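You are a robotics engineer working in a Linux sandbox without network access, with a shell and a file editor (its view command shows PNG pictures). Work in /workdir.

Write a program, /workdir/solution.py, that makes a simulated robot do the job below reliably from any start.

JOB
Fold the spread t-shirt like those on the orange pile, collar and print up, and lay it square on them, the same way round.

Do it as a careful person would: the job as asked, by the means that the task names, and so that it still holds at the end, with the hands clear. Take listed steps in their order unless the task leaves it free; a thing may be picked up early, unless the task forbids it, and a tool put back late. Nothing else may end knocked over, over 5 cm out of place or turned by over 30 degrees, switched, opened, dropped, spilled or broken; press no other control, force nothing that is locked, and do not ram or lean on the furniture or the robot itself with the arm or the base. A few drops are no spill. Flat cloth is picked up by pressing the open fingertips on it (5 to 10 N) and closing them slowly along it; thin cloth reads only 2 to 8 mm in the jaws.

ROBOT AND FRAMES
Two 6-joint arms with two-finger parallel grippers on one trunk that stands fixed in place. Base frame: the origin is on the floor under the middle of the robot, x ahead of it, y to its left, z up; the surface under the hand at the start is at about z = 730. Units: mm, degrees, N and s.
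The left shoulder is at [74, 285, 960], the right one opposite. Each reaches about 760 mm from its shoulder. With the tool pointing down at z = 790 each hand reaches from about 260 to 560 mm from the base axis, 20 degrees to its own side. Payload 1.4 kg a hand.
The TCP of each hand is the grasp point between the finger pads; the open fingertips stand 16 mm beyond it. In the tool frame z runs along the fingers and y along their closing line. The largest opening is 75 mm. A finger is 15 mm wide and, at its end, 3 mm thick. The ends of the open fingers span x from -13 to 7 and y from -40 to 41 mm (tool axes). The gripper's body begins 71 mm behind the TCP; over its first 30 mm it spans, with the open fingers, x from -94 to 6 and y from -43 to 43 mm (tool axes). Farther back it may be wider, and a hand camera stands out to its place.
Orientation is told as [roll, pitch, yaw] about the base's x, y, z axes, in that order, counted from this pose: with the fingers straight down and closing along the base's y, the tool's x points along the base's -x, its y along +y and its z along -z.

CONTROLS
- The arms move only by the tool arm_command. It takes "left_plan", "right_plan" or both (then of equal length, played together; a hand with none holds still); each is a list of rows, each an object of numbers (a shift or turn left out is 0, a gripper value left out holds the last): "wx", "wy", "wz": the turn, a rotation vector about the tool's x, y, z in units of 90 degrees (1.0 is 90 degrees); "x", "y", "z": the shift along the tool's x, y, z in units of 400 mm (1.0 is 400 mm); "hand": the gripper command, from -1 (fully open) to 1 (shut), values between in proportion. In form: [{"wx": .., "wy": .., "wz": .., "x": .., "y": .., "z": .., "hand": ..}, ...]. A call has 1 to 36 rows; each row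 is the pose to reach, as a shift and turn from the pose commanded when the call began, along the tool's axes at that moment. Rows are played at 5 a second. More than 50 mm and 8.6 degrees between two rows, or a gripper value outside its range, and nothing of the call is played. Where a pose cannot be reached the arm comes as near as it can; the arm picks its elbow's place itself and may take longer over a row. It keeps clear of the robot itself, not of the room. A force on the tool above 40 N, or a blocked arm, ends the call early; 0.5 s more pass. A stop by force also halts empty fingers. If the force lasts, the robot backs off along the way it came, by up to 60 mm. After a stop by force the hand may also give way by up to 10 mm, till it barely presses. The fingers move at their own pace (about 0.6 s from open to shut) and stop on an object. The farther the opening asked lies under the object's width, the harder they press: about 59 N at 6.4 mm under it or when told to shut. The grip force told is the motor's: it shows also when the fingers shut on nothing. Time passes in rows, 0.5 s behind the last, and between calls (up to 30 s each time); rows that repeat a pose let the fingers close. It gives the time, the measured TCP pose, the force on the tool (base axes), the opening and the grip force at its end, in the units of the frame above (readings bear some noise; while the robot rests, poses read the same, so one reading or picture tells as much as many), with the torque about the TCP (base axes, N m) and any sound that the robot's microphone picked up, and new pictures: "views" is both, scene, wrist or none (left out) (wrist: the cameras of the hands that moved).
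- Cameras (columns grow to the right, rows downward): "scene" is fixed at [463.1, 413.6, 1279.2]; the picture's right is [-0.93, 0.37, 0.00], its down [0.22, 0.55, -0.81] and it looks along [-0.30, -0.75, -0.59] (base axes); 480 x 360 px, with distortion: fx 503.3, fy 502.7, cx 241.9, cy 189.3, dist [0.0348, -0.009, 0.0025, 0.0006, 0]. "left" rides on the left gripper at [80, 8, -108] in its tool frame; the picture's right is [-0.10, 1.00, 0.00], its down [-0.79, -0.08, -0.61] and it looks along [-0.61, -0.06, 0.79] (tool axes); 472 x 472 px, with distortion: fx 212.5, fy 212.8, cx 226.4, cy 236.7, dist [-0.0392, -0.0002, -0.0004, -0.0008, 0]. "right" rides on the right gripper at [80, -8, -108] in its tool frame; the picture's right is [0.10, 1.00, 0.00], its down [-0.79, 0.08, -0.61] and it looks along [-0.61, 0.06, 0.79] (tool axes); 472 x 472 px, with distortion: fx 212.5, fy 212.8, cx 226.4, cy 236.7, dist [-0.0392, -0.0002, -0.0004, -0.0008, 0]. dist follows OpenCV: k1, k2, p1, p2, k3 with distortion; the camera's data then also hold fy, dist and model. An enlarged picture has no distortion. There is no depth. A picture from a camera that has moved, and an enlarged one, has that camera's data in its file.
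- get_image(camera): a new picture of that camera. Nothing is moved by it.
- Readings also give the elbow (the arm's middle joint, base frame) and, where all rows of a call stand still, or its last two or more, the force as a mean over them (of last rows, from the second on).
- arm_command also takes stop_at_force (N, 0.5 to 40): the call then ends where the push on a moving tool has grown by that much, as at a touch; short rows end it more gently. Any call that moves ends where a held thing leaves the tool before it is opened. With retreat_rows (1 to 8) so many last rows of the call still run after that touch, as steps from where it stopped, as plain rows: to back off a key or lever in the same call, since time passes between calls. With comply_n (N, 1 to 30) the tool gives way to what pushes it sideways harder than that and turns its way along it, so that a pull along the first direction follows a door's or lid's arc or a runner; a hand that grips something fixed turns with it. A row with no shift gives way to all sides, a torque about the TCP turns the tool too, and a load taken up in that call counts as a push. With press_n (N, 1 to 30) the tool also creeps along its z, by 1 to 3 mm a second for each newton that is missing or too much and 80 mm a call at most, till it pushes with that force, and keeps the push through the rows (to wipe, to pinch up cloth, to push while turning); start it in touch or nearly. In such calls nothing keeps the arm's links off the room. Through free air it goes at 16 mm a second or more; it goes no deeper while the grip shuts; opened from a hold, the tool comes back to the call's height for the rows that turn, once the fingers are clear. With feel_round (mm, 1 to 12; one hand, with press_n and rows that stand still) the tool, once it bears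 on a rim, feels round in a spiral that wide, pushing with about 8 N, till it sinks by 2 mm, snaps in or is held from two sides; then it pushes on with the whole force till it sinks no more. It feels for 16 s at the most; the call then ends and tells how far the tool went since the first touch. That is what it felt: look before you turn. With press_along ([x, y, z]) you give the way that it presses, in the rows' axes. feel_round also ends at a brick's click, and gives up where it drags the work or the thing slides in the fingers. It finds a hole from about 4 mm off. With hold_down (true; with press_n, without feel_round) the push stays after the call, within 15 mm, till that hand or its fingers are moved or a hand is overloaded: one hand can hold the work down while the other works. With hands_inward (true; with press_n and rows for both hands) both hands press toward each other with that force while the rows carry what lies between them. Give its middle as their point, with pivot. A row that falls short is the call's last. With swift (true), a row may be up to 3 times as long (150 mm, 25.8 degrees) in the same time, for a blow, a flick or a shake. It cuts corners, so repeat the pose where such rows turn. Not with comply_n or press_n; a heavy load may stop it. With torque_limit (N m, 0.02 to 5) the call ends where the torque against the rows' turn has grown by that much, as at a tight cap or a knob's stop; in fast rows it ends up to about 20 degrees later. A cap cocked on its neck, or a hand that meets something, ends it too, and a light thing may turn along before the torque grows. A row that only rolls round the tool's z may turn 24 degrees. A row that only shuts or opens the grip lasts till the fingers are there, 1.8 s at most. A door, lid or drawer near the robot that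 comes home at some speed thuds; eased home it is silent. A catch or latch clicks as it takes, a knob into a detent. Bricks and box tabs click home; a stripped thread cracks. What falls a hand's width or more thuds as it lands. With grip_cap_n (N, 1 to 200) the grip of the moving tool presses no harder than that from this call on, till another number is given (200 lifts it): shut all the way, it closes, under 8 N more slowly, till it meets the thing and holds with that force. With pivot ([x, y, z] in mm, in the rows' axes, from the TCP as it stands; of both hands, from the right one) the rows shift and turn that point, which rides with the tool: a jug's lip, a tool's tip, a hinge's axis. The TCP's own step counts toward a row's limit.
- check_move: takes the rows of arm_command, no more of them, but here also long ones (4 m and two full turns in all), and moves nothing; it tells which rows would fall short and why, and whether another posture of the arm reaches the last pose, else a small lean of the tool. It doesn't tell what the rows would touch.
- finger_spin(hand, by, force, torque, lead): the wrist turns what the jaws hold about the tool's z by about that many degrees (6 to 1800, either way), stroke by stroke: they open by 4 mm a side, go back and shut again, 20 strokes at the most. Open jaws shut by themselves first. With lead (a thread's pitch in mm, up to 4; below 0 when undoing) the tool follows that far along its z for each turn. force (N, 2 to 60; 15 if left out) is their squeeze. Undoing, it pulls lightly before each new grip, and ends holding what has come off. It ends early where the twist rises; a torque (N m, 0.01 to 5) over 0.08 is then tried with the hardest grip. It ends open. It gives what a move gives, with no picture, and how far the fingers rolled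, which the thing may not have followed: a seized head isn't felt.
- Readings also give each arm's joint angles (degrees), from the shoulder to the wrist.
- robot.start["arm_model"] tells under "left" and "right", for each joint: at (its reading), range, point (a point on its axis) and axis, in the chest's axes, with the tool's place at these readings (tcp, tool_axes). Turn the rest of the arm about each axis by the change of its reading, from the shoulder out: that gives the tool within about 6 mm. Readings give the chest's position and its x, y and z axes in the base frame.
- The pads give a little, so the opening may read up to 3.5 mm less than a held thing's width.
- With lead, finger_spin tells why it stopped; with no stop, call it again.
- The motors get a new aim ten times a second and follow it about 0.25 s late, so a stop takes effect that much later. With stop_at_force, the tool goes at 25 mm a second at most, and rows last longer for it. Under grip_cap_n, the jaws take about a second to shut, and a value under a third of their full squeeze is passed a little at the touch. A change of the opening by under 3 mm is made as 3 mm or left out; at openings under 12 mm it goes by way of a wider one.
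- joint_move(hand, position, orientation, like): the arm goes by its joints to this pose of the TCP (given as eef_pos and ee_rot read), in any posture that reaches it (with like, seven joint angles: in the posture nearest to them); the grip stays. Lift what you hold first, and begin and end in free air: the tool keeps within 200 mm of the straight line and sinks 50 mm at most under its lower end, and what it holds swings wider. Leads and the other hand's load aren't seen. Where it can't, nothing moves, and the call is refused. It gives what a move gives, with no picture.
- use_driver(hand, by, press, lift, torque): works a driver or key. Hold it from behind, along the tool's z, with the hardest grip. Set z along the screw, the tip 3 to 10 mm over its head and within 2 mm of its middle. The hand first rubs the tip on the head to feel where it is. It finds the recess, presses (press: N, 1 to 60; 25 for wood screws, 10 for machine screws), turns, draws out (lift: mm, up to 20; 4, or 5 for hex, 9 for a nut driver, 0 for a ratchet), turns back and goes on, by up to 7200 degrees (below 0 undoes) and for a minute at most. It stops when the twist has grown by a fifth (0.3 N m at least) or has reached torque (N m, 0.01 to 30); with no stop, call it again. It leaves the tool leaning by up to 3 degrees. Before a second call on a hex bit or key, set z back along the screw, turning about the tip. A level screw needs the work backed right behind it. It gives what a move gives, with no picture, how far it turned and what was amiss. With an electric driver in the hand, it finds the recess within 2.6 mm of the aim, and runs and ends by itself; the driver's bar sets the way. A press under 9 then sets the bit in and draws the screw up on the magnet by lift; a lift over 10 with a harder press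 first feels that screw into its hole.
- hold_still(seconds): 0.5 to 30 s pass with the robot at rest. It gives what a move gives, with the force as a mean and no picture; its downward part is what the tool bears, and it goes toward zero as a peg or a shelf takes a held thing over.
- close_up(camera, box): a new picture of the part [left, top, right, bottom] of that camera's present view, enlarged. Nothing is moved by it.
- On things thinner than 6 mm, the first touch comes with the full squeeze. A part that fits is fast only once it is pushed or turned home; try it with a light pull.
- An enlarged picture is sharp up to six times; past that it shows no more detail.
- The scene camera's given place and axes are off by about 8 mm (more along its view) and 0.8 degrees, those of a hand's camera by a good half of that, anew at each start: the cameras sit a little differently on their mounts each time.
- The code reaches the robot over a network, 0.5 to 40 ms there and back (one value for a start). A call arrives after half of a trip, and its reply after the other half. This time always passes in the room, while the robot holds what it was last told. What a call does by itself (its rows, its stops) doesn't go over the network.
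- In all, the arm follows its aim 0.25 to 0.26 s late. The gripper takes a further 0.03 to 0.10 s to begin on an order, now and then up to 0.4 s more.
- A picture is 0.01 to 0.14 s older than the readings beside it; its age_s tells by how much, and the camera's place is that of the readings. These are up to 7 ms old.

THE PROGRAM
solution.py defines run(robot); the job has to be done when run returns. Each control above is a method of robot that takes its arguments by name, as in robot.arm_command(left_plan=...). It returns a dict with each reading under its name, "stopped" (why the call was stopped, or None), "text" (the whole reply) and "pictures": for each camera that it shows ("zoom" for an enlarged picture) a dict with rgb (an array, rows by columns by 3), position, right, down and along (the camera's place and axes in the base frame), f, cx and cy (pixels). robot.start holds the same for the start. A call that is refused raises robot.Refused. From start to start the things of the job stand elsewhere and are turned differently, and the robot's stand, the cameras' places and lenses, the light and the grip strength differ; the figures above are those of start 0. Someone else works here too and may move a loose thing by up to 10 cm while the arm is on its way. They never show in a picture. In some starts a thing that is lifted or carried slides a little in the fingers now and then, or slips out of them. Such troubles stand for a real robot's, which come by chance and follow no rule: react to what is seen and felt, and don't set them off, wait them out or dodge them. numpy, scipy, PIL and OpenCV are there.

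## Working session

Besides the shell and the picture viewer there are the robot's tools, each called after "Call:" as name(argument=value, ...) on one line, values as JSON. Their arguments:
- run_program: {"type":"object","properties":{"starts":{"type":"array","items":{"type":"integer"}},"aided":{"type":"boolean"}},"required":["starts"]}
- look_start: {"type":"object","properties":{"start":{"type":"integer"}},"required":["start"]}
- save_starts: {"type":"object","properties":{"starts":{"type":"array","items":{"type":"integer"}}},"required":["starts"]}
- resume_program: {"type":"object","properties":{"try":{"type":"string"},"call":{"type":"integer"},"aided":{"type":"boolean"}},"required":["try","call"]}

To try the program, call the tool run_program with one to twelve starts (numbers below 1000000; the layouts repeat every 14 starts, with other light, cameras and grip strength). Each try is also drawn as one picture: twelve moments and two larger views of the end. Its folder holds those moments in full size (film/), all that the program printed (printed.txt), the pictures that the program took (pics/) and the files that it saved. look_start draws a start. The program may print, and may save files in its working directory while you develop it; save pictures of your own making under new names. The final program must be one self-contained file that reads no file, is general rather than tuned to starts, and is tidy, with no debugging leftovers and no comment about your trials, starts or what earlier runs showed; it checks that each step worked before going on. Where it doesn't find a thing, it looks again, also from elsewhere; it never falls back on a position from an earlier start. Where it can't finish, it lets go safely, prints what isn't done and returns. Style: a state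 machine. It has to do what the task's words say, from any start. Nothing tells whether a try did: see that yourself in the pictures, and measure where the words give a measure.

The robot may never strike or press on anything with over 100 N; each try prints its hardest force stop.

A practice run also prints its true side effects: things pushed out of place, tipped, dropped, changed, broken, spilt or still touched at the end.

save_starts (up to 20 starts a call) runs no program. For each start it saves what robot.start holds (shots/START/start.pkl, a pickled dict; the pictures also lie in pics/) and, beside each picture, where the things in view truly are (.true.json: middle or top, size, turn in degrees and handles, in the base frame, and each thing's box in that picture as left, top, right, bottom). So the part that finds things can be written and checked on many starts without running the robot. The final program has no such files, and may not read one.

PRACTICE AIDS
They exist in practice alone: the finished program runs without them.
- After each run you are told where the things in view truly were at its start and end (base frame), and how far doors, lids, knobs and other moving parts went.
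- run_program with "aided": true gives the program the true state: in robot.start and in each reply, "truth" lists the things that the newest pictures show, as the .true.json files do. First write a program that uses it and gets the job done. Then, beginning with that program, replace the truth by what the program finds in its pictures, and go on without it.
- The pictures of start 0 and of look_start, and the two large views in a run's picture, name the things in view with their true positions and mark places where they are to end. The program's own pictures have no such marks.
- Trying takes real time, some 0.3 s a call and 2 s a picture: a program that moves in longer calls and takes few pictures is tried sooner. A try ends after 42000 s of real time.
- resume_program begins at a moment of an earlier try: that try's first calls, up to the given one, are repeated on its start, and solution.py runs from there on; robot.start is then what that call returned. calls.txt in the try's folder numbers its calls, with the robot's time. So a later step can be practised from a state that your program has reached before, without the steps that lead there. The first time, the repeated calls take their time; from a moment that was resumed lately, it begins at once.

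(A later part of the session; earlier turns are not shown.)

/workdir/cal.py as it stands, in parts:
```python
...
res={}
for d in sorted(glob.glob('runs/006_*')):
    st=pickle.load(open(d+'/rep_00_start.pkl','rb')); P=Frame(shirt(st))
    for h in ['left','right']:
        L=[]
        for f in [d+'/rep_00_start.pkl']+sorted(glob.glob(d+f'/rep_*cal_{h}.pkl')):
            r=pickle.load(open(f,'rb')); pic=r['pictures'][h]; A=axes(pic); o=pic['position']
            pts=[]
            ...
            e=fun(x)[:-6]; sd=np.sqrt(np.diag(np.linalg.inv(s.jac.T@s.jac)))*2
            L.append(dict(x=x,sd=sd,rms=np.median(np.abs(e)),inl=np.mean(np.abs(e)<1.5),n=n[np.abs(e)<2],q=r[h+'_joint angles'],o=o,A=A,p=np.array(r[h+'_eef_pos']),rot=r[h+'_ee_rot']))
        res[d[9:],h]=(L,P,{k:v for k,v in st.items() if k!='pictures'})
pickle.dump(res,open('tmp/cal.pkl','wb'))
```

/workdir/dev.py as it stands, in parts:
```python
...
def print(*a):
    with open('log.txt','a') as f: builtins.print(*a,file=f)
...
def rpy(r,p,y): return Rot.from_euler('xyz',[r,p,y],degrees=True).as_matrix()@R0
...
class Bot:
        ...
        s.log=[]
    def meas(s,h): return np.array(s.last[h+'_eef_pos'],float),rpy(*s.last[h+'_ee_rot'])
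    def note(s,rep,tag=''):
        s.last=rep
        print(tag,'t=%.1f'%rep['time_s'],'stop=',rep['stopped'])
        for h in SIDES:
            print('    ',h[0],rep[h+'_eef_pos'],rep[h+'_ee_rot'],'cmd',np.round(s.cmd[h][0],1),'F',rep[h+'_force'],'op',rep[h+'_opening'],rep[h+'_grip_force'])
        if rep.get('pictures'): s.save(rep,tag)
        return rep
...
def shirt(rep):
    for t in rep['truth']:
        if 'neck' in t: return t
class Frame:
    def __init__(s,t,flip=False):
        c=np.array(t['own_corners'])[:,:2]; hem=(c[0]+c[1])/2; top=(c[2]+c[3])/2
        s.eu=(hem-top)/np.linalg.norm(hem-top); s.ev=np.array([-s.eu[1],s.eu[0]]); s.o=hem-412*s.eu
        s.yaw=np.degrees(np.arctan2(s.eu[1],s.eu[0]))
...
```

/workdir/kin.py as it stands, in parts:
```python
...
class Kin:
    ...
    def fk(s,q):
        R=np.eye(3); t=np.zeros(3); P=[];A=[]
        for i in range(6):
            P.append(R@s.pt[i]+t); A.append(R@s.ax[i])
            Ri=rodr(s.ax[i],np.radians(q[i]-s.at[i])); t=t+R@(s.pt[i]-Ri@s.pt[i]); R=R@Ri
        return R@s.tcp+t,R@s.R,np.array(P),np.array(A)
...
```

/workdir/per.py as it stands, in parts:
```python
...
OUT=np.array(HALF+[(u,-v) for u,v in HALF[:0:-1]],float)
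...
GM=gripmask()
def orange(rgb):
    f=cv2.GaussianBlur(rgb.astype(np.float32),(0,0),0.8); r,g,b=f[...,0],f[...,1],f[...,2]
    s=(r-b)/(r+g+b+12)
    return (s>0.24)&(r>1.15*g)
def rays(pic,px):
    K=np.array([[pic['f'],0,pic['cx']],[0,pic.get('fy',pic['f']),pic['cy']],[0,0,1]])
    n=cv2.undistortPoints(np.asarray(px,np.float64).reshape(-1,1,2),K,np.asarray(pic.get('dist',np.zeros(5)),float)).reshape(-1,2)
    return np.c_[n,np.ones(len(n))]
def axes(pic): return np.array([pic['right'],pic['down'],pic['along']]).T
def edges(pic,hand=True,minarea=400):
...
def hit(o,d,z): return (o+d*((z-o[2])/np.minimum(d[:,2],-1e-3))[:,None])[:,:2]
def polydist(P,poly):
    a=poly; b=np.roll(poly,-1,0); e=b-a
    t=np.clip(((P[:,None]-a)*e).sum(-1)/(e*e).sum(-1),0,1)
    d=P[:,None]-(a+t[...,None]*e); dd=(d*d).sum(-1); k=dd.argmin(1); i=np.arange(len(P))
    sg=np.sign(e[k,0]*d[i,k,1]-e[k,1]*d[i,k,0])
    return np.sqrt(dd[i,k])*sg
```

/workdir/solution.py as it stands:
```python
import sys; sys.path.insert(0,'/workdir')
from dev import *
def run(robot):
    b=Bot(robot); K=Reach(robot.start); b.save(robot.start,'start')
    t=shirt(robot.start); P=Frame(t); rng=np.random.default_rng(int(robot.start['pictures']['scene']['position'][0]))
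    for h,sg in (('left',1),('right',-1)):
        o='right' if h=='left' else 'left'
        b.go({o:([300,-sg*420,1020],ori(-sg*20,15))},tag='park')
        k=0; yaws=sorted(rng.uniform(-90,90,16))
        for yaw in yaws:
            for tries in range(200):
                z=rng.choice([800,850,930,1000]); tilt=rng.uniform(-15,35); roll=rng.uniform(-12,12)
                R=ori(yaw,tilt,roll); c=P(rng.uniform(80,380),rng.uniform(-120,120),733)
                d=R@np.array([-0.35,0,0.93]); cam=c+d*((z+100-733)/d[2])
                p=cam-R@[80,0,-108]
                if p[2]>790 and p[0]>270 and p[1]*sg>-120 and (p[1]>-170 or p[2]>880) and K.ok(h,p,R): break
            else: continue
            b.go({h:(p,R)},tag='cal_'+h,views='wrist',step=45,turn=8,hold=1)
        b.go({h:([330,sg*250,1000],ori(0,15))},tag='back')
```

View /workdir/tmp/a.png

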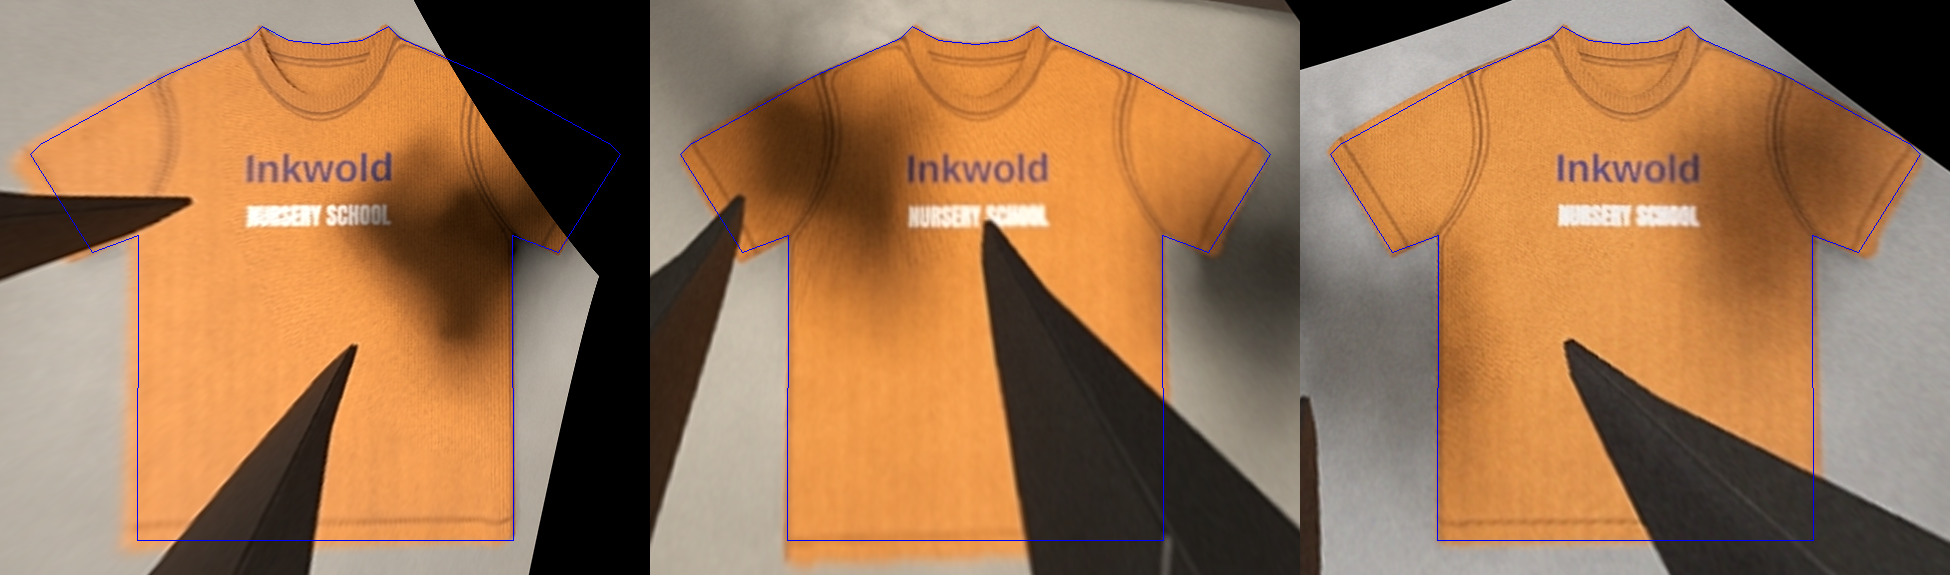

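```bash
cd /workdir; cat > cal2.py <<'EOF'
import pickle,glob,sys
import per
from per import *
from dev import Frame,shirt
np.set_printoptions(precision=1,suppress=True,linewidth=200)
obs=[]
for d in sorted(glob.glob('runs/006_*')):
    st=pickle.load(open(d+'/rep_00_start.pkl','rb')); P=Frame(shirt(st))
    for h in ['left','right']:
        for f in [d+'/rep_00_start.pkl']+sorted(glob.glob(d+f'/rep_*cal_{h}.pkl')):
            r=pickle.load(open(f,'rb')); pic=r['pictures'][h]; A=axes(pic); o=pic['position']; pts=[]
            for c in edges(pic):
                if len(c)<20: continue
                W=hit(o,rays(pic,c)@A.T,733); uv=np.c_[(W-P.o)@P.eu,(W-P.o)@P.ev]
                if np.median(np.abs(polydist(uv,OUT)))<50: pts.append(c[::8])
            if pts: obs.append(dict(d=d[9:],h=h,n=rays(pic,np.vstack(pts)),A=A,o=o,P=P,x=np.zeros(6),q=r[h+'_joint angles'],p=np.array(r[h+'_eef_pos']),rot=r[h+'_ee_rot'],st={k:v for k,v in st.items() if k!='pictures'}))
def full(H): return np.vstack([H,H[:0:-1]*[1,-1]])
def resid(l,x,out):
    D=l['n']@(Rot.from_rotvec(x[:3],degrees=True).as_matrix()@l['A']).T; oo=l['o']+x[3:6]; P=l['P']
    W=hit(oo,D,733); uv=np.c_[(W-P.o)@P.eu,(W-P.o)@P.ev]
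    rng=np.sqrt(((W-oo[:2])**2).sum(1)+(oo[2]-733)**2)
    return polydist(uv,out)*212/rng*np.sqrt((oo[2]-733)/rng)
H=np.array([(15,0),(12,30),(1,50),(10,60),(39,128),(93,228),(103,238),(186,189),(168,152),(424,154)],float)
for it in range(4):
    out=full(H); S=np.zeros((20,20)); g=np.zeros(20)
    for l in obs:
        fun=lambda x:np.r_[resid(l,x,out),x[:3]/5,x[3:]/10]
        for fs in ((10,3,1) if it==0 else (1,)): s=least_squares(fun,l['x'],loss='cauchy',f_scale=fs); l['x']=s.x
        e=resid(l,l['x'],out); l['inl']=np.mean(np.abs(e)<1.2); l['rms']=np.median(np.abs(e)); l['sd']=np.sqrt(np.diag(np.linalg.inv(s.jac.T@s.jac)))*1.5; l['e']=e
        if l['inl']<0.7: continue
        w=1/(1+e*e)
        Jx=np.array([(resid(l,l['x']+0.01*d,out)-e)/0.01 for d in np.eye(6)]).T
        Jh=np.array([(resid(l,l['x'],full(H+0.05*d.reshape(10,2)))-e)/0.05 for d in np.eye(20)]).T
        pr=np.diag([1/25]*3+[1/100]*3); Axx=Jx.T@(w[:,None]*Jx)+pr; Axh=Jx.T@(w[:,None]*Jh)
        S+=Jh.T@(w[:,None]*Jh)-Axh.T@np.linalg.solve(Axx,Axh); g+=Jh.T@(w*e)-Axh.T@np.linalg.solve(Axx,Jx.T@(w*e)+pr@l['x'])
    S+=np.eye(20)*0.5; S[1,1]+=1e6
    H=H-np.linalg.solve(S,g).reshape(10,2); print(H.round(1).tolist(),np.median([l['rms'] for l in obs]))
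pickle.dump(obs,open('tmp/cal.pkl','wb'))
for d in sorted({l['d'] for l in obs}):
    for h in ['left','right']:
        X=np.array([l['x'] for l in obs if l['d']==d and l['h']==h and l['sd'][:3].max()<0.8 and l['inl']>0.8])
        if len(X): print(d,h,len(X),X.mean(0),X.std(0))
EOF
time python3 cal2.py
```

```text
[[20.0, 0.0], [16.2, 31.2], [5.5, 51.1], [15.3, 61.0], [46.6, 135.8], [94.7, 226.3], [108.7, 239.8], [190.2, 189.5], [171.4, 150.8], [412.1, 148.9]] 0.5298475806376313
[[21.8, 0.0], [17.7, 31.6], [7.3, 50.9], [17.3, 60.9], [51.4, 142.3], [95.2, 223.8], [109.7, 238.0], [190.2, 187.4], [171.3, 148.9], [406.4, 146.5]] 0.3535308455523108
[[23.4, 0.0], [19.1, 32.2], [8.8, 50.8], [18.9, 61.0], [54.9, 146.8], [96.7, 223.1], [111.1, 237.7], [191.4, 187.0], [172.5, 148.5], [406.0, 145.9]] 0.3072413286382061
[[23.8, 0.0], [19.4, 32.5], [9.2, 50.7], [19.3, 61.0], [56.7, 149.7], [97.3, 223.1], [111.5, 237.6], [191.8, 187.0], [172.8, 148.4], [406.0, 145.8]] 0.2990626989595952
start14 left 10 [-4.2  0.7  2.7 -0.8  2.2  1. ] [0.7 1.3 1.  5.9 9.3 4. ]
start14 right 10 [ -0.9  -1.1   2.9 -11.4  -2.1  -6.1] [0.7 0.4 0.4 4.7 3.6 3.2]
start15 left 11 [ -0.5  -3.    2.5 -12.6  -6.9   2.2] [0.7 1.5 0.2 3.9 3.6 4.8]
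start15 right 8 [ 1.1 -0.7 -2.  -5.2 -4.6  0.6] [0.7 0.4 0.5 2.3 2.2 2.3]
start16 left 12 [ 0.6 -1.8  1.4 -3.7 -5.9 -0.7] [0.7 0.8 0.3 2.7 3.8 3.8]
start16 right 5 [ 0.9  2.4  2.9  0.7 -7.4 -1.5] [0.8 0.4 0.7 1.6 3.5 2.3]
start17 left 7 [-0.3 -2.9 -0.3 -7.9  1.4 -3.2] [0.8 0.5 0.2 2.6 2.9 2.6]
start17 right 6 [-0.7  2.8  2.9  1.1 -9.9 -1.1] [1.3 0.4 0.5 1.7 2.6 1.8]
start18 left 1 [ -1.2  -0.9   0.7 -10.1  -3.    3.5] [0. 0. 0. 0. 0. 0.]
start18 right 9 [-4.7  1.8  1.2  3.4  0.2 -8.5] [0.6 1.2 0.5 4.5 3.1 7.5]
start21 left 1 [ 0.4 -0.6 -2.1 -5.8  2.7  1. ] [0. 0. 0. 0. 0. 0.]
start21 right 5 [  2.1  -4.4   1.1 -17.6   3.1  -0.1] [1.1 0.8 0.3 6.1 6.3 3.5]
start22 left 5 [ -2.8  -0.9   2.  -13.6  -1.2  -1.9] [0.7 0.7 0.7 3.  6.  2.4]
start22 right 11 [-0.4 -0.5 -0.2 -5.1  3.6  0.6] [0.7 0.7 0.5 2.5 3.2 4.3]
start26 left 9 [ 2.1 -1.3 -1.1 -5.7 -0.1 -3.5] [0.5 0.8 0.2 2.9 4.  2.7]
start26 right 13 [ 0.6  0.7 -2.  -0.5  2.9 -7.8] [0.7 0.8 0.5 3.3 2.9 2.2]/workdir/cal2.py:22: RuntimeWarning: invalid value encountered in sqrt
  return polydist(uv,out)*212/rng*np.sqrt((oo[2]-733)/rng)

real	0m49.248s
user	0m49.065s
sys	0m0.403s
```

```bash
cd /workdir; cat >> per.py <<'EOF'
def edges2(pic,hand=True,minarea=300):
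    """sub-pixel outline points and outward normals of each orange patch"""
    f=pic['rgb'].astype(np.float32); m=orange(pic['rgb']).astype(np.uint8); bad=GM if hand else np.zeros(m.shape,bool)
    m[bad]=0; m=cv2.morphologyEx(m,cv2.MORPH_OPEN,np.ones((3,3),np.uint8))
    cs,_=cv2.findContours(m,cv2.RETR_EXTERNAL,cv2.CHAIN_APPROX_NONE)
    near=cv2.dilate(np.pad(bad,1,constant_values=True).astype(np.uint8),np.ones((9,9),np.uint8))[1:-1,1:-1]>0
    g=cv2.GaussianBlur(f,(0,0),0.6); out=[]; steps=np.arange(-4,4.01,0.5)
    for c in cs:
        if cv2.contourArea(c)<minarea: continue
        c=c[:,0]; t=(np.roll(c,-3,0)-np.roll(c,3,0)).astype(float); t/=np.linalg.norm(t,axis=1)[:,None]+1e-9
        nrm=np.c_[-t[:,1],t[:,0]]; ok=~near[c[:,1],c[:,0]]; c,nrm=c[ok],nrm[ok]
        if len(c)<10: continue
        S=(c[:,None]+nrm[:,None]*steps[None,:,None]).astype(np.float32)
        v=cv2.remap(g,S[...,0],S[...,1],cv2.INTER_LINEAR)
        outer=v[:,-2:].mean(1); k=(outer[:,0]+3)/(outer[:,2]+3)
        w=v[...,0]-np.clip(k,0.6,1.6)[:,None]*v[...,2]; hi=w[:,:3].mean(1); lo=w[:,-2:].mean(1)
        frac=np.clip((w-lo[:,None])/np.maximum(hi-lo,1)[:,None],0,1)
        off=steps[0]-0.25+0.5*frac.sum(1); ok=(hi-lo>15)&(k<1.6)&(np.abs(off)<2.5)
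        out.append((c+nrm*off[:,None])[ok])
    return out
EOF
sed -i 's/for c in edges(pic)/for c in edges2(pic)/; s/c\[::8\]/c[::4]/; s/(424,154)\]/(414,151)]/' cal2.py; time python3 cal2.py 2>&1 | tail -18
```

```text
[[17.3, -0.0], [13.0, 32.0], [2.5, 50.2], [13.3, 61.3], [49.9, 148.6], [91.4, 223.7], [105.9, 237.3], [186.6, 186.5], [167.7, 148.6], [401.6, 147.4]] 0.20331344219647768
[[17.5, -0.0], [13.1, 32.6], [2.5, 50.2], [13.4, 61.3], [51.2, 151.1], [91.8, 224.1], [106.2, 237.9], [187.2, 187.0], [168.3, 149.0], [402.5, 147.7]] 0.20097403464870153
start14 left 10 [-4.2  0.7  2.7 -6.7  2.1  0.3] [ 0.5  1.3  0.9  5.9 10.7  4. ]
start14 right 10 [ -0.9  -1.1   2.9 -15.7  -1.9  -6.7] [0.6 0.6 0.5 4.3 2.6 3.2]
start15 left 11 [ -0.3  -2.7   2.5 -16.2  -9.2   0.3] [0.7 1.2 0.2 4.7 2.3 4. ]
start15 right 9 [ 0.5 -0.4 -2.1 -8.8 -1.4 -2.3] [0.6 0.5 0.3 1.9 2.1 3.5]
start16 left 12 [ 0.7 -1.8  1.4 -9.3 -7.1 -1.3] [0.8 0.8 0.4 3.9 4.  3.9]
start16 right 6 [ 0.7  2.5  3.  -4.6 -6.6 -2.4] [1.  0.3 0.7 0.8 5.  1.8]
start17 left 10 [  0.3  -2.7  -0.1 -12.   -0.6  -3.8] [0.9 0.5 0.2 2.9 2.7 3. ]
start17 right 7 [-1.6  2.9  2.8 -3.6 -4.3 -1.3] [1.2 0.4 0.5 1.3 3.7 1.8]
start18 left 3 [ -1.4  -0.3   0.4 -11.   -1.5   2.1] [0.3 0.3 0.5 1.1 3.2 2.2]
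start18 right 9 [ -4.6   1.8   1.2  -2.   -0.6 -10.1] [0.3 1.  0.5 3.8 4.2 7.9]
start21 left 1 [ 0.5 -0.4 -2.  -9.7  1.3 -2.4] [0. 0. 0. 0. 0. 0.]
start21 right 5 [  2.1  -4.2   1.2 -20.2   4.8  -3.6] [0.7 0.6 0.2 5.3 2.3 1.8]
start22 left 5 [ -2.5  -0.6   2.2 -17.4  -1.9  -3.5] [0.8 0.7 0.6 3.7 3.7 1.4]
start22 right 12 [-0.5 -0.3 -0.2 -9.9  6.  -0.6] [0.6 0.7 0.5 2.8 3.2 4. ]
start26 left 10 [  1.8  -1.2  -1.2 -10.5   1.9  -3.6] [0.4 0.5 0.2 3.1 2.9 3. ]
start26 right 12 [ 0.6  0.7 -2.  -5.1  5.  -9. ] [0.6 0.8 0.5 3.1 3.4 2.1]
real	0m47.257s
user	0m45.491s
sys	0m0.943s
```

```bash
cd /workdir; sed -i 's/^HALF=.*/HALF=[(15,0),(10.6,32.6),(0,50.2),(11,61.3),(48.7,151),(89.3,224),(103.7,238),(184.7,187),(165.8,149),(400,148)]/' per.py
sed -i 's/s.o=hem-412\*s.eu/s.o=hem-400*s.eu/' dev.py
cat > cal3.py <<'EOF'
import pickle,glob,sys
from per import *
from dev import Frame,shirt,rpy
from kin import Kin
import json
np.set_printoptions(precision=1,suppress=True,linewidth=200)
E=[]
for i in range(14):
    st=pickle.load(open(f'shots/{i}/start.pkl','rb')); pic=st['pictures']['scene']; P=Frame(json.load(open(f'shots/{i}/pics/000_left.true.json'))['things'][0])
    W=hit(pic['position'],rays(pic,np.vstack(edges2(pic,False)))@axes(pic).T,733); uv=np.c_[(W-P.o)@P.eu,(W-P.o)@P.ev]; uv=uv[np.abs(polydist(uv,OUT))<35]
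    def fun(x):
        a=x[2]/200; q=(uv-[150,0])@np.array([[np.cos(a),-np.sin(a)],[np.sin(a),np.cos(a)]])*(1+x[3]/100)+[150,0]-x[:2]; return polydist(q,OUT)
    s=least_squares(fun,np.zeros(4),loss='cauchy',f_scale=5); s=least_squares(fun,s.x,loss='cauchy',f_scale=1.5); E.append(s.x)
print('scene offset u,v,rot,scale',np.mean(E,0),np.std(E,0))
obs=pickle.load(open('tmp/cal.pkl','rb'))
for d in sorted({l['d'] for l in obs}):
  for h in ['left','right']:
    L=[l for l in obs if l['d']==d and l['h']==h and l['inl']>0.75 and l['sd'][:3].max()<2]
    if len(L)<6: continue
    K=Kin(L[0]['st'],h)
    for l in L:
        _,_,l['JP'],l['JA']=K.fk(np.array(l['q'])[K.idx]); l['n']=l['n'][np.abs(l['e'])<2][::2]; l['R']=rpy(*l['rot'])
    def corr(l,x):
        a=np.radians(x[:6]); w=a@l['JA']+l['R']@np.radians(x[6:9]); t=a@np.cross(l['JA'],l['o']-l['JP'])+l['R']@x[9:12]
        return w,t
    def res1(l,w,t):
        D=l['n']@(Rot.from_rotvec(w).as_matrix()@l['A']).T; oo=l['o']+t; P=l['P']
        W=hit(oo,D,733); uv=np.c_[(W-P.o)@P.eu-12,(W-P.o)@P.ev]
        rng=np.sqrt(((W-oo[:2])**2).sum(1)+(oo[2]-733)**2)
        return polydist(uv,OUT)*212/rng*np.sqrt(abs(oo[2]-733)/rng)
    sig=np.array([1.5,1.5,1.5,2.5,2.5,2.5,.5,.5,.5,3,3,3])
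    def fun(x): return np.r_[np.concatenate([res1(l,*corr(l,x))/np.sqrt(len(l['n'])) for l in L]),x/sig*0.5]
    s=least_squares(fun,np.zeros(12)); x=s.x
    D=[]
    for l in L:
        w,t=corr(l,x); f=lambda y:np.r_[res1(l,w+np.radians(y[:3]),t+y[3:]),y[:3]/2,y[3:]/5]
        y=least_squares(f,np.zeros(6),loss='cauchy').x
        tip=l['p']+l['R']@[0,0,16]; a=np.radians(x[:6]); te=a@np.cross(l['JA'],tip-l['JP'])
        D.append(np.r_[y,np.sqrt(np.mean(res1(l,w,t)**2)),te])
    D=np.array(D); print(d,h,len(L),x,'res',np.sqrt((D[:,:7]**2).mean(0)),'tip',D[:,7:].mean(0),D[:,7:].std(0))
EOF
time python3 cal3.py
```

```text
scene offset u,v,rot,scale [ 2.3 -0.5 -0.1 -0.7] [9.2 7.2 1.3 1.5]
start14 left 11 [-1.4 -0.5  2.7 -3.1 -4.5  2.5 -0.1 -1.3  0.  -6.3 -2.  -4.3] res [0.7 0.8 0.5 4.4 4.7 2.3 1.2] tip [-0.3 -5.6 -6.2] [3.  2.  1.8]
start14 right 13 [-0.1  0.3  0.8 -1.1 -0.2 -3.1 -0.1 -0.3 -0.2  3.7  1.  -0.2] res [0.4 0.6 0.3 3.4 1.6 2.4 1. ] tip [-0.2 -2.1 -5.1] [1.3 0.7 0.6]
start15 left 11 [ 0.8 -0.2  0.4 -1.5  2.   3.2  0.2 -1.1  0.1  0.4 -2.9 -2.5] res [0.4 0.5 0.2 2.7 2.3 2.  0.9] tip [ 3.6 -2.8 -0. ] [1.2 2.  1. ]
start15 right 14 [-0.2  0.4  1.1 -1.4 -0.8  1.3  0.7 -0.5  0.5 -5.5 -7.5 -5.8] res [0.3 0.5 0.2 3.8 1.9 2.3 1.2] tip [-0.5  1.9 -7.3] [1.1 1.  0.6]
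start16 left 12 [ 0.5 -0.1  1.2 -1.8  1.4  1.8  0.2 -0.4 -0.  -4.2 -1.1 -3.1] res [0.5 0.4 0.2 2.  1.9 2.1 0.9] tip [ 2.4 -0.6 -4.2] [1.  1.3 0.8]
start16 right 10 [-1.2  0.5  0.9 -0.3 -2.9 -3.4 -0.7  0.2 -0.3 -3.9  3.2 -0.5] res [0.3 0.2 0.2 0.9 1.6 1.1 0.7] tip [-2.7 -4.7 -7.2] [1.7 1.2 1.5]
start17 left 11 [ 0.4 -1.2  3.8 -4.9  0.5 -0.1 -0.5  0.2 -0.1 -2.8  0.2 -4.8] res [0.5 0.6 0.2 3.8 2.6 2.6 1.8] tip [ 2.9 -2.1 -7.8] [2.5 1.4 2.3]
start17 right 10 [-0.7  1.6  0.5  1.1 -0.5 -2.6 -0.5 -0.3 -0.3 -4.9  3.2 -4.2] res [0.4 0.7 0.6 3.2 2.5 3.5 1.4] tip [ -3.1  -8.3 -14.2] [1.6 3.1 2.7]
start18 left 8 [-0.5 -0.9  2.3 -2.4 -1.3 -0.1  0.3  0.   0.1 -1.1 -1.2 -6.4] res [0.3 0.4 0.3 2.2 2.2 1.3 0.8] tip [-0.1 -0.4 -3.7] [1.7 1.1 1.3]
start18 right 9 [ 1.1  1.5 -0.1  1.4  3.7  0.1  0.6 -0.3 -0.3 -6.9  4.9 -2.7] res [0.3 0.6 0.5 5.2 2.5 2.8 1.3] tip [ -4.8  -6.5 -12.5] [1.8 1.6 3.3]
start21 right 7 [ 1.2  0.3 -0.8 -2.3 -0.1 -0.5  0.4 -1.7  0.2  9.4 -3.6  0.3] res [0.6 0.9 0.4 6.7 3.1 2.5 1.5] tip [ 3.4 15.3  3.2] [3.2 1.5 2.5]
start22 left 8 [ 0.1 -0.   1.9 -3.  -0.9  2.6  0.2 -0.6 -0.1  5.4  0.6 -5. ] res [0.5 0.7 0.4 3.2 1.6 2.6 1.9] tip [-0.2 -6.5 -7.5] [1.7 1.2 0.8]
start22 right 14 [ 0.3 -0.5  3.  -3.   0.4  0.2  0.2 -0.5 -0.1 -3.9  2.  -5.1] res [0.7 0.8 0.5 2.2 2.5 4.7 1.7] tip [-2.2  0.  -9.5] [1.9 1.3 0.9]
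start26 left 14 [-0.1  0.6  0.1 -0.3  1.1 -1.5  0.2 -0.8  0.   1.8  0.6 -2.1] res [0.5 0.4 0.3 1.9 2.8 2.  1.2] tip [ 2.2  4.1 -4.6] [1.1 0.4 1.3]
start26 right 13 [-0.9  1.1  0.2 -0.3 -0.9  1.6 -0.6 -0.6 -0.  -2.7  2.   2.2] res [0.3 0.4 0.3 2.7 2.  1.7 1. ] tip [ 1.8 -2.2 -7.7] [1.5 1.2 1. ]
real	0m7.119s
user	0m8.440s
sys	0m0.121s
```

```bash
cd /workdir
cat > p1_head.py <<'EOF'
"""Fold a spread t-shirt and lay it on the pile of folded ones.

The shirt lies print up.  The steps, each checked in the hand cameras' pictures:

  survey   find the shirt and the pile; calibrate both arms on the shirt's outline
  shift    slide the shirt under a fingertip until both hands can reach one fold line
  flip     lift it by that line and lay it down crosswise, print down, that side folded in
  side     fold the other side in
  halve    fold the hem up to the shoulders
  carry    lift it by that fold and lay it on the pile, print up
  inspect  compare it with the pile, and set it right if need be

Units are mm and degrees.  On the shirt, u runs from the collar to the hem and v across.
"""
import cv2
import numpy as np
from scipy.spatial.transform import Rotation

SIDES = ("left", "right")
UP = np.array([0.0, 0.0, 1.0])
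TABLE = 730.0
CLOTH = TABLE + 3.0

# Half of the garment's pattern as (u, v), from the back of the neck round to the hem.
PATTERN = np.array([(15, 0), (10.6, 32.6), (0, 50.2), (11, 61.3), (48.7, 151), (89.3, 224),
                    (103.7, 238), (184.7, 187), (165.8, 149), (400, 148)])
LENGTH, HALF_BODY = PATTERN[-1]


class Trouble(Exception):
    """A step cannot be carried out."""


# ---------------------------------------------------------------- geometry

def unit(v):
    return v / np.linalg.norm(v)


def cross(a, b):
    return np.array([a[1] * b[2] - a[2] * b[1], a[2] * b[0] - a[0] * b[2], a[0] * b[1] - a[1] * b[0]])


def wrap(degrees):
    return (degrees + 180.0) % 360.0 - 180.0


def heading(degrees):
    return np.array([np.cos(np.radians(degrees)), np.sin(np.radians(degrees))])


def bearing(v):
    return np.degrees(np.arctan2(v[1], v[0]))


def turn(vector):
    """Rotation matrix of a rotation vector in degrees."""
    return cv2.Rodrigues(np.radians(np.asarray(vector, float)))[0]


def turn_of(matrix):
    return Rotation.from_matrix(matrix).as_rotvec(degrees=True)


def tool(yaw, tilt=0.0, roll=0.0):
    """Tool axes: fingers down, rolled about the finger's width, tilted about the closing line, yawed."""
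    return turn([0, 0, yaw]) @ turn([0, -tilt, 0]) @ turn([roll, 0, 0]) @ np.diag([-1.0, 1.0, -1.0])


def at(xy, z):
    return np.array([xy[0], xy[1], z], float)


def place(pose, uv):
    """Base-frame xy of points given in the frame (x, y, direction of u)."""
    c, s = heading(pose[2])
    return np.asarray(uv, float) @ np.array([[c, s], [-s, c]]) + pose[:2]


def local(pose, xy):
    c, s = heading(pose[2])
    return (np.asarray(xy, float) - pose[:2]) @ np.array([[c, -s], [s, c]])

EOF
cat > p2_arm.py <<'EOF'

# ---------------------------------------------------------------- arms

JOINTS = [0, 1, 3, 4, 5, 6]
TIP = 16.0
CAMERA = np.array([85.0, 0.0, -112.0])
SHELF_X, SHELF_Y, SHELF_Z = 150.0, 440.0, 850.0
FRICTION_LAG = np.array([0.5, 0.6, 0.8, 0.8, 0.8, 0.8])
HAND_BALLS = np.array([(0, 0, 0, 14), (-15, 0, -45, 35), (-45, 0, -85, 55), (-45, 55, -75, 32),
                       (-45, -55, -75, 32), (-44, 0, -125, 38), (*CAMERA, 28)], float)


class Arm:
    """One arm: closed-form kinematics, its calibration, and the pose it was last told."""

    def __init__(self, side, start):
        self.side = side
        model = start["arm_model"][side]
        chest, axes = np.array(start["chest position"]), np.array(start["chest axes"]).T
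        points = np.array(model["point"])[JOINTS] @ axes.T + chest
        lines = np.array(model["axis"])[JOINTS] @ axes.T
        tcp, R = axes @ model["tcp"] + chest, axes @ np.array(model["tool_axes"]).T
        wrist = points[5] + lines[5] * ((points[4] - points[5]) @ lines[5])
        self.base = points[0]
        self.shoulder = np.linalg.norm((points[1] - points[0])[:2]), points[1][2]
        self.links = [np.linalg.norm(b - a) for a, b in zip(points[1:4], (points[2], points[3], wrist))]
        self.wrist = R.T @ (wrist - tcp)
        angles, _, own = self.posture(tcp, R)
        sign = np.sign((own * lines).sum(1))
        ends = sign[:, None] * (np.array(model["range"])[JOINTS] - np.array(model["at"])[JOINTS, None])
        self.limits = np.sort(ends, axis=1) + angles[:, None]
        self.error = np.zeros(12)  # six joint offsets, then the camera mount's turn and shift
        self.lag = np.zeros(6)
        self.read(start)
        self.told = self.reading

    def posture(self, p, R):
        """Joint angles, points and axes for a tool pose; out of reach, the arm is straight."""
        upper, fore, neck = self.links
        wrist, z = p + R @ self.wrist, R[:, 2]
        out = unit(at(wrist - self.base, 0))
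        across = cross(UP, out)
        drop = unit(z - across * (z @ across))
        shoulder = at(self.base + out * self.shoulder[0], self.shoulder[1])
        end = wrist - neck * drop
        span = np.linalg.norm(end - shoulder)
        bend = np.arccos(np.clip((span ** 2 - upper ** 2 - fore ** 2) / (2 * upper * fore), -1, 1))
        first = (np.arctan2((end - shoulder) @ out, (end - shoulder)[2])
                 - np.arctan2(fore * np.sin(bend), upper + fore * np.cos(bend)))
        elbow = shoulder + upper * (np.sin(first) * out + np.cos(first) * UP)
        swing = cross(across, drop)
        angles = wrap(np.degrees([np.arctan2(out[1], out[0]), first, bend,
                                  np.arctan2(drop @ out, drop[2]) - first - bend,
                                  np.arctan2(cross(drop, z) @ swing, drop @ z),
                                  np.arctan2(cross(swing, R[:, 0]) @ z, swing @ R[:, 0])]))
        return (angles, np.array([self.base, shoulder, elbow, end, wrist, wrist]),
                np.array([UP, across, across, across, swing, z]))

    def reaches(self, p, R):
        """True if the pose leaves room at every joint and keeps the camera off the robot's shelf."""
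        angles = self.posture(p, R)[0]
        camera = p + R @ CAMERA
        clear = camera[0] > SHELF_X + 40 or camera[2] > SHELF_Z + 45 or abs(camera[1]) > SHELF_Y + 40
        return bool(clear and angles[2] > 30 and np.all(angles > self.limits[:, 0] + 7)
                    and np.all(angles < self.limits[:, 1] - 7))

    def leaned(self, p, R):
        """R, leaned in the arm's plane no more than it takes to reach p."""
        axis = cross(unit(at(p - self.base, 0)), UP)
        for lean in sorted(range(-30, 70, 2), key=abs):
            if self.reaches(p, turn(axis * lean) @ R):
                return turn(axis * lean) @ R
        raise Trouble(f"the {self.side} hand cannot reach {np.round(p)}")

    def level(self, p, yaw, most=46):
        """(tilt, axes) that reach p and the air above it with both fingertips level, or None."""
        for tilt in sorted(range(-30, most + 1, 2), key=abs):
            if all(self.reaches(p + UP * lift, tool(yaw, tilt)) for lift in (-25, 0, 60)):
                return tilt, tool(yaw, tilt)
        return None

    def balls(self, p, R):
        """Centres and radii of balls that cover the arm."""
        _, (_, shoulder, elbow, end, wrist, _), _ = self.posture(p, R)
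        chain = np.vstack([np.linspace(shoulder, elbow, 5), np.linspace(elbow, end, 6), [wrist]])
        return (np.vstack([chain, p + HAND_BALLS[:, :3] @ R.T]),
                np.r_[[45] * 5, [38] * 5, 48, 52, HAND_BALLS[:, 3]])

    def twists(self, p, R, point):
        """6 x 6: the turn (degrees) of the tool and the shift of a point on it, per degree of each joint."""
        _, points, axes = self.posture(p, R)
        return np.vstack([axes.T, np.radians(np.cross(axes, point - points)).T])

    def nudged(self, p, R, joints):
        step = self.twists(p, R, p) @ joints
        return p + step[3:], turn(step[:3]) @ R

    def read(self, reply):
        R = Rotation.from_euler("xyz", reply[self.side + "_ee_rot"], degrees=True).as_matrix() @ tool(0)
        self.reading = np.array(reply[self.side + "_eef_pos"], float), R
        self.opening = reply[self.side + "_opening"]
        self.force = np.array(reply[self.side + "_force"], float)

    @property
    def pose(self):
        """Where the tool truly is."""
        return self.nudged(*self.reading, self.error[:6])

    def resync(self):
        """Reckon the commanded pose from the reading, after a call that changed it by itself."""
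        self.told = self.nudged(*self.reading, self.lag)

    def aims(self, poses):
        """What to command for these true poses, allowing for the joints' offsets and friction."""
        before, result = self.posture(*self.pose)[0], []
        for p, R in poses:
            angles = self.posture(p, R)[0]
            self.lag = np.clip(self.lag + wrap(angles - before), -FRICTION_LAG, FRICTION_LAG)
            result.append(self.nudged(p, R, self.lag - self.error[:6]))
            before = angles
        return result

    def row(self, p, R):
        shift = self.told[1].T @ (p - self.told[0]) / 400
        spin = turn_of(self.told[1].T @ R) / 90
        return {key: float(value) for key, value in zip(("x", "y", "z", "wx", "wy", "wz"), (*shift, *spin))}


def gap(arms, poses):
    """The least distance between the two arms in these poses."""
    (a, ra), (b, rb) = (arms[side].balls(*poses[side]) for side in SIDES)
    return (np.linalg.norm(a[:, None] - b, axis=2) - ra[:, None] - rb).min()

EOF
cat > p3_vision.py <<'EOF'

# ---------------------------------------------------------------- pictures

ARM_SPREAD = np.array([1.0, 1.0, 1.8, 2.5, 2.2, 2.2, 0.6, 0.6, 0.6, 4.0, 4.0, 4.0])
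HAND_VIEW_SPREAD = np.array([0.5, 0.5, 0.4, 2.5, 2.5, 2.5])
SCENE_VIEW_SPREAD = np.array([0.7, 0.7, 0.7, 7.0, 7.0, 7.0])
FINGER_OUTLINES = ([(155, 190), (192, 190), (188, 300), (30, 310), (70, 265)],
                   [(268, 190), (305, 190), (385, 265), (420, 310), (268, 300)])
SHUT_FINGER_OUTLINE = [(185, 188), (275, 188), (360, 300), (100, 300)]


class View:
    """One picture: its orange patches, their outlines as rays, and the camera's place."""

    def __init__(self, picture, arm=None):
        self.arm = arm
        self.origin = np.array(picture["position"], float)
        self.axes = np.array([picture["right"], picture["down"], picture["along"]], float).T
        self.lens = np.array([[picture["f"], 0, picture["cx"]],
                              [0, picture.get("fy", picture["f"]), picture["cy"]], [0, 0, 1]])
        self.distortion = np.array(picture.get("dist", np.zeros(5)), float)
        self.rgb = cv2.GaussianBlur(picture["rgb"].astype(np.float32), (0, 0), 0.7)
        self.hidden = np.zeros(self.rgb.shape[:2], np.uint8)
        self.spread = SCENE_VIEW_SPREAD
        if arm:
            self.spread = HAND_VIEW_SPREAD
            R = arm.reading[1]
            mount = np.block([[R, np.zeros((3, 3))], [np.zeros((3, 3)), R]])
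            self.coupling = np.hstack([arm.twists(*arm.reading, self.origin), mount])
            self.hidden[298:] = 1
            for outline in FINGER_OUTLINES if arm.opening > 70 else [SHUT_FINGER_OUTLINE]:
                cv2.fillPoly(self.hidden, [np.array(outline)], 1)
            if 15 < arm.opening <= 70:
                cv2.fillPoly(self.hidden, [cv2.convexHull(np.vstack(FINGER_OUTLINES))], 1)
        red, green, blue = np.moveaxis(self.rgb, 2, 0)
        orange = ((red - blue) / (red + green + blue + 12) > 0.24) & (red > 1.15 * green) & (self.hidden == 0)
        orange = cv2.morphologyEx(orange.astype(np.uint8), cv2.MORPH_OPEN, np.ones((3, 3), np.uint8))
        contours = [c for c in cv2.findContours(orange, cv2.RETR_EXTERNAL, cv2.CHAIN_APPROX_NONE)[0]
                    if cv2.contourArea(c) > 200]
        self.cloth = cv2.drawContours(np.zeros_like(orange), contours, -1, 1, -1)
        self.edge = self.rays(np.vstack([np.zeros((0, 2))] + [self.refine(c[:, 0]) for c in contours])[::3])

    def refine(self, contour):
        """Sub-pixel points where the cloth borders on the table."""
        along = (np.roll(contour, -3, 0) - np.roll(contour, 3, 0)).astype(float)
        normal = along[:, ::-1] * [-1, 1] / (np.linalg.norm(along, axis=1)[:, None] + 1e-9)
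        steps = np.arange(-4, 4.1, 0.5)
        grid = (contour[:, None] + normal[:, None] * steps[:, None]).astype(np.float32)
        profile = cv2.remap(self.rgb, grid[..., 0], grid[..., 1], cv2.INTER_LINEAR)
        inner, outer = profile[:, :3].mean(1), profile[:, -2:].mean(1)
        cast = (outer[:, 0] + 3) / (outer[:, 2] + 3)
        tint = profile[..., 0] - np.clip(cast, 0.6, 1.6)[:, None] * profile[..., 2]
        high, low = tint[:, :3].mean(1), tint[:, -2:].mean(1)
        share = np.clip((tint - low[:, None]) / np.maximum(high - low, 1)[:, None], 0, 1)
        offset = steps[0] - 0.25 + 0.5 * share.sum(1)
        fringe = cv2.dilate(np.pad(self.hidden, 1, constant_values=1), np.ones((9, 9), np.uint8))[1:-1, 1:-1]
        good = ((high - low > 15) & (cast < 1.6) & (np.abs(offset) < 2.5) & (outer.sum(1) > 0.4 * inner.sum(1))
                & (fringe[contour[:, 1], contour[:, 0]] == 0))
        return (contour + normal * offset[:, None])[good]

    def rays(self, pixels):
        if len(pixels) == 0:
            return np.zeros((0, 3))
        flat = cv2.undistortPoints(np.asarray(pixels, float).reshape(-1, 1, 2), self.lens, self.distortion)[:, 0]
        return np.c_[flat, np.ones(len(flat))]

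    def error(self):
        return self.coupling @ self.arm.error if self.arm else np.zeros(6)

    def camera(self, error=None):
        error = self.error() if error is None else error
        return self.origin + error[3:], turn(error[:3]) @ self.axes

    def ground(self, rays, z, error=None):
        """Where rays meet the level z."""
        origin, axes = self.camera(error)
        d = rays @ axes.T
        return origin[:2] + d[:, :2] * ((z - origin[2]) / np.minimum(d[:, 2:], -0.02))

    def sample(self, image, xy, z):
        """The image's values at a grid of points on the level z, and which of them are in sight."""
        origin, axes = self.camera()
        d = (np.dstack([xy, np.full(xy.shape[:2], z)]) - origin) @ axes
        flat = d[..., :2] / np.maximum(d[..., 2:], 1.0)
        r2 = (flat ** 2).sum(2, keepdims=True)
        k1, k2 = self.distortion[:2]
        pixel = (flat * (1 + k1 * r2 + k2 * r2 ** 2) * self.lens.diagonal()[:2] + self.lens[:2, 2]).astype(np.float32)
        pixel[(r2[..., 0] > 3.5) | (d[..., 2] < 1)] = -9
        seen = cv2.remap(1 - self.hidden, pixel[..., 0], pixel[..., 1], cv2.INTER_NEAREST) > 0
        return cv2.remap(image, pixel[..., 0], pixel[..., 1], cv2.INTER_LINEAR), seen

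    def evidence(self, xy, z):
        """1 where the grid shows cloth, -1 where it shows something else, 0 where it is hidden."""
        cloth, seen = self.sample(self.cloth, xy, z)
        return (2.0 * cloth - 1) * seen


def grid(pose, us, vs):
    return place(pose, np.stack(np.meshgrid(us, vs, indexing="ij"), axis=-1))


def nearest_on(polygon, points):
    """For each point: the nearest side, the place along it, that side's normal and the distance."""
    sides = np.roll(polygon, -1, 0) - polygon
    share = np.clip(((points[:, None] - polygon) * sides).sum(2) / ((sides ** 2).sum(1) + 1e-9), 0, 1)
    away = points[:, None] - polygon - share[..., None] * sides
    side = (away ** 2).sum(2).argmin(1)
    every = np.arange(len(points))
    away = away[every, side]
    distance = np.linalg.norm(away, axis=1)
    return side, share[every, side][:, None], away / (distance[:, None] + 1e-9), distance


def fit(shape, guess, spread, views, learn=False, rough=12.0, trust=1.0):
    """Fit shape(parameters) -> (polygon, z) to the outlines in the views.

    Each camera may be a little off (the less, the greater the trust); with learn, the arms'
    calibration is fitted too.  Returns the parameters, the calibration and each view's share
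    of outline points that agree.
    """
    n = len(guess)
    arms = sorted({view.arm for view in views if view.arm and learn}, key=lambda arm: arm.side)
    column = {arm: n + 6 * len(views) + 12 * k for k, arm in enumerate(arms)}
    prior = np.concatenate([guess, np.zeros(6 * len(views) + 12 * len(arms))])
    weight = np.concatenate([spread] + [view.spread / trust for view in views] + [ARM_SPREAD] * len(arms)) ** -2.0
    x = prior.copy()
    for arm in arms:
        x[column[arm]:column[arm] + 12] = arm.error
    for scale in np.r_[np.geomspace(rough, 1.0, 9), 1.0, 1.0]:
        polygon, z = shape(x[:n])
        moved = [shape(x[:n] + 0.01 * step) for step in np.eye(n)]
        normal_matrix, slope, agree = np.diag(weight), weight * (x - prior), []
        for k, view in enumerate(views):
            own = slice(n + 6 * k, n + 6 * k + 6)
            shared = slice(column[view.arm], column[view.arm] + 12) if view.arm in column else None
            error = x[own] + (view.coupling @ x[shared] if shared else view.error())
            points = view.ground(view.edge, z, error)
            side, share, normal, distance = nearest_on(polygon, points)
            origin = view.camera(error)[0]
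            ray = np.c_[points - origin[:2], np.full(len(points), z - origin[2])]
            lean = (ray[:, :2] * normal).sum(1) / ray[:, 2]
            plane = np.c_[normal, -lean]
            per_pixel = np.linalg.norm(ray, axis=1) * np.linalg.norm(plane, axis=1) / view.lens[0, 0]
            J = np.zeros((len(points), len(x)))
            J[:, own] = np.c_[np.radians(np.cross(ray, plane)), plane]
            if shared:
                J[:, shared] = J[:, own] @ view.coupling
            for i, (other, other_z) in enumerate(moved):
                change = (other - polygon) / 0.01
                change = change[side] * (1 - share) + change[(side + 1) % len(polygon)] * share
                J[:, i] = lean * (other_z - z) / 0.01 - (change * normal).sum(1)
            near = distance < 25 + 4 * scale
            noise = np.hypot(per_pixel, 0.8)
            w = near / (1 + (distance / noise / scale) ** 2) / (noise * max(1.5, scale)) ** 2
            normal_matrix += J.T @ (J * w[:, None])
            slope += J.T @ (w * distance)
            agree.append(np.sum(distance < 2.5 * noise) / max(near.sum(), 15))
        x -= np.linalg.solve(normal_matrix, slope)
    strain = float((weight * (x - prior) ** 2)[n:].sum())
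    return x[:n], {arm: x[column[arm]:column[arm] + 12] for arm in arms}, np.array(agree), strain


def mirrored(half, other=None):
    other = half if other is None else other
    return np.vstack([half, other[:0:-1] * [1, -1]])


def folded_half(top, bottom):
    """Half the pattern with its side folded in along a line from v = top (u = 0) to v = bottom (hem)."""
    u = np.interp(top + (bottom - top) * 0.06, PATTERN[2:7, 1], PATTERN[2:7, 0])
    return np.vstack([PATTERN[:4], [(u, top + (bottom - top) * u / LENGTH), (LENGTH, bottom)]])


def spread_shape(p):
    return place(p, mirrored(PATTERN)), CLOTH


def flipped_shape(p):
    """The shirt with the side at negative v folded in."""
    return place(p, mirrored(PATTERN, folded_half(p[3], p[4]))), CLOTH + 1


def strip_shape(p):
    return place(p, mirrored(folded_half(p[5], p[6]), folded_half(p[3], p[4]))), CLOTH + 4


def search(views, outline, z, angles, cell=8.0):
    """The pose at which an outline best covers the cloth in the views, and how well (1 at best)."""
    xs, ys = np.arange(0, 950, cell), np.arange(-850, 850, cell)
    seen = sum(view.evidence(grid(np.zeros(3), xs, ys), z) for view in views)
    seen = np.clip(seen, -1, 1).astype(np.float32)
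    centre, size, best = outline.mean(0), int(340 / cell), (-np.inf, None)
    for angle in angles:
        corners = place(np.array([0, 0, angle]), outline - centre) / cell + size
        inside = cv2.fillPoly(np.zeros((2 * size + 1,) * 2, np.uint8), [np.round(corners[:, ::-1]).astype(np.int32)], 1)
        ring = cv2.dilate(inside, np.ones((9, 9), np.uint8)) - inside
        kernel = inside.astype(np.float32) - ring
        score = cv2.filter2D(seen, -1, kernel / np.abs(kernel).sum(), borderType=cv2.BORDER_CONSTANT)
        i, j = np.unravel_index(score.argmax(), score.shape)
        if score[i, j] > best[0]:
            best = score[i, j], np.r_[place(np.array([xs[i], ys[j], angle]), -centre), angle]
    return best[1], best[0]

EOF
cat p1_head.py p2_arm.py p3_vision.py > core.py
cat > t1.py <<'EOF'
import pickle,glob,time,json
from core import *
from dev import Frame,shirt
np.set_printoptions(precision=1,suppress=True,linewidth=200)
for d in sorted(glob.glob('runs/006_*')):
    st=pickle.load(open(d+'/rep_00_start.pkl','rb')); P=Frame(shirt(st))
    arms={s:Arm(s,st) for s in SIDES}; t0=time.time()
    views=[View(st['pictures'][s],arms[s]) for s in SIDES]+[View(st['pictures']['scene'])]
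    pose,sc=search(views,mirrored(PATTERN),CLOTH,range(-180,180,6))
    for h in SIDES:
        fs=sorted(glob.glob(d+f'/rep_*cal_{h}.pkl'))
        for f in fs[1::5]:
            r=pickle.load(open(f,'rb')); arms[h].read(r); views.append(View(r['pictures'][h],arms[h]))
    t1=time.time()
    p,cal,ag,strain=fit(spread_shape,pose,[40,40,10],views,learn=True)
    print(d[9:],'%.2f'%sc,pose-np.r_[P.o,P.yaw],p-np.r_[P.o,P.yaw],np.round(ag*100),'%.0f'%strain,cal[arms['right']][:6],'%.2f %.2f'%(t1-t0,time.time()-t1))
a=arms['right']; print(a.limits,a.posture(*a.reading)[0],r['right_joint angles'],a.links,a.wrist)
EOF
python3 t1.py
```

```text
start14 0.71 [ 10.7 -11.8  -0.5] [ 6.3 -5.  -0.3] [100. 100. 100. 100. 100. 100. 100. 100. 100.] 26 [-0.5  0.   1.  -1.6  0.4 -3.2] 0.19 0.07
start15 0.74 [-15.1   7.7  -1. ] [ 7.3 -2.6 -0.7] [100. 100. 100. 100. 100. 100. 100. 100. 100.] 22 [-0.9  0.4 -0.5 -0.1  0.4  1.4] 0.17 0.08
start16 0.81 [ 0.8  5.  -2.4] [ 1.1  2.9 -0.6] [100. 100.  88. 100. 100. 100. 100. 100. 100.] 19 [-1.   0.6  0.3 -0.  -2.6 -2.7] 0.18 0.07
start17 0.73 [-16.1  -8.5   1.8] [ 1.9 -4.3 -1. ] [100. 100. 100. 100. 100. 100. 100. 100. 100.] 20 [-1.   0.7 -0.2  1.8 -0.2 -2.2] 0.17 0.08
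start18 0.69 [-1.1 15.6  0. ] [-5.6 -4.9 -0.5] [100. 100. 100. 100. 100. 100. 100. 100. 100.] 26 [-0.3  0.7  0.8  1.6  3.  -1. ] 0.18 0.09
start21 0.58 [ 2.1 -8.   2.4] [10.3  3.2  1. ] [100. 100. 100. 100. 100. 100. 100. 100. 100.] 16 [ 1.  -0.1 -0.  -3.7  0.8 -1.1] 0.16 0.08
start22 0.84 [-5.9 -1.2  0.4] [ 5.6 -2.6 -0.2] [100. 100. 100. 100. 100. 100. 100. 100. 100.] 18 [-0.1  0.4  0.2 -0.4  1.2  0.2] 0.16 0.07
start26 0.83 [ -8.4 -12.7   2.2] [-2.3  1.7 -0.1] [100. 100. 100. 100. 100. 100. 100. 100. 100.] 14 [ 0.1  0.8  0.7 -0.5 -0.2  2.2] 0.16 0.10
[[-148.   173. ]
 [ -88.   118. ]
 [ -11.8  161.2]
 [ -74.2  101.8]
 [ -88.    88. ]
 [-118.   118. ]] [ 22.3  37.5  66.9  62.5  -2.7 -31.7] [22.3, 37.4, 0.0, 80.8, 48.7, 87.3, -31.6] [np.float64(263.94152995356234), np.float64(252.23062872307003), np.float64(73.97478429734707)] [ -44.     0.1 -166.3]
```

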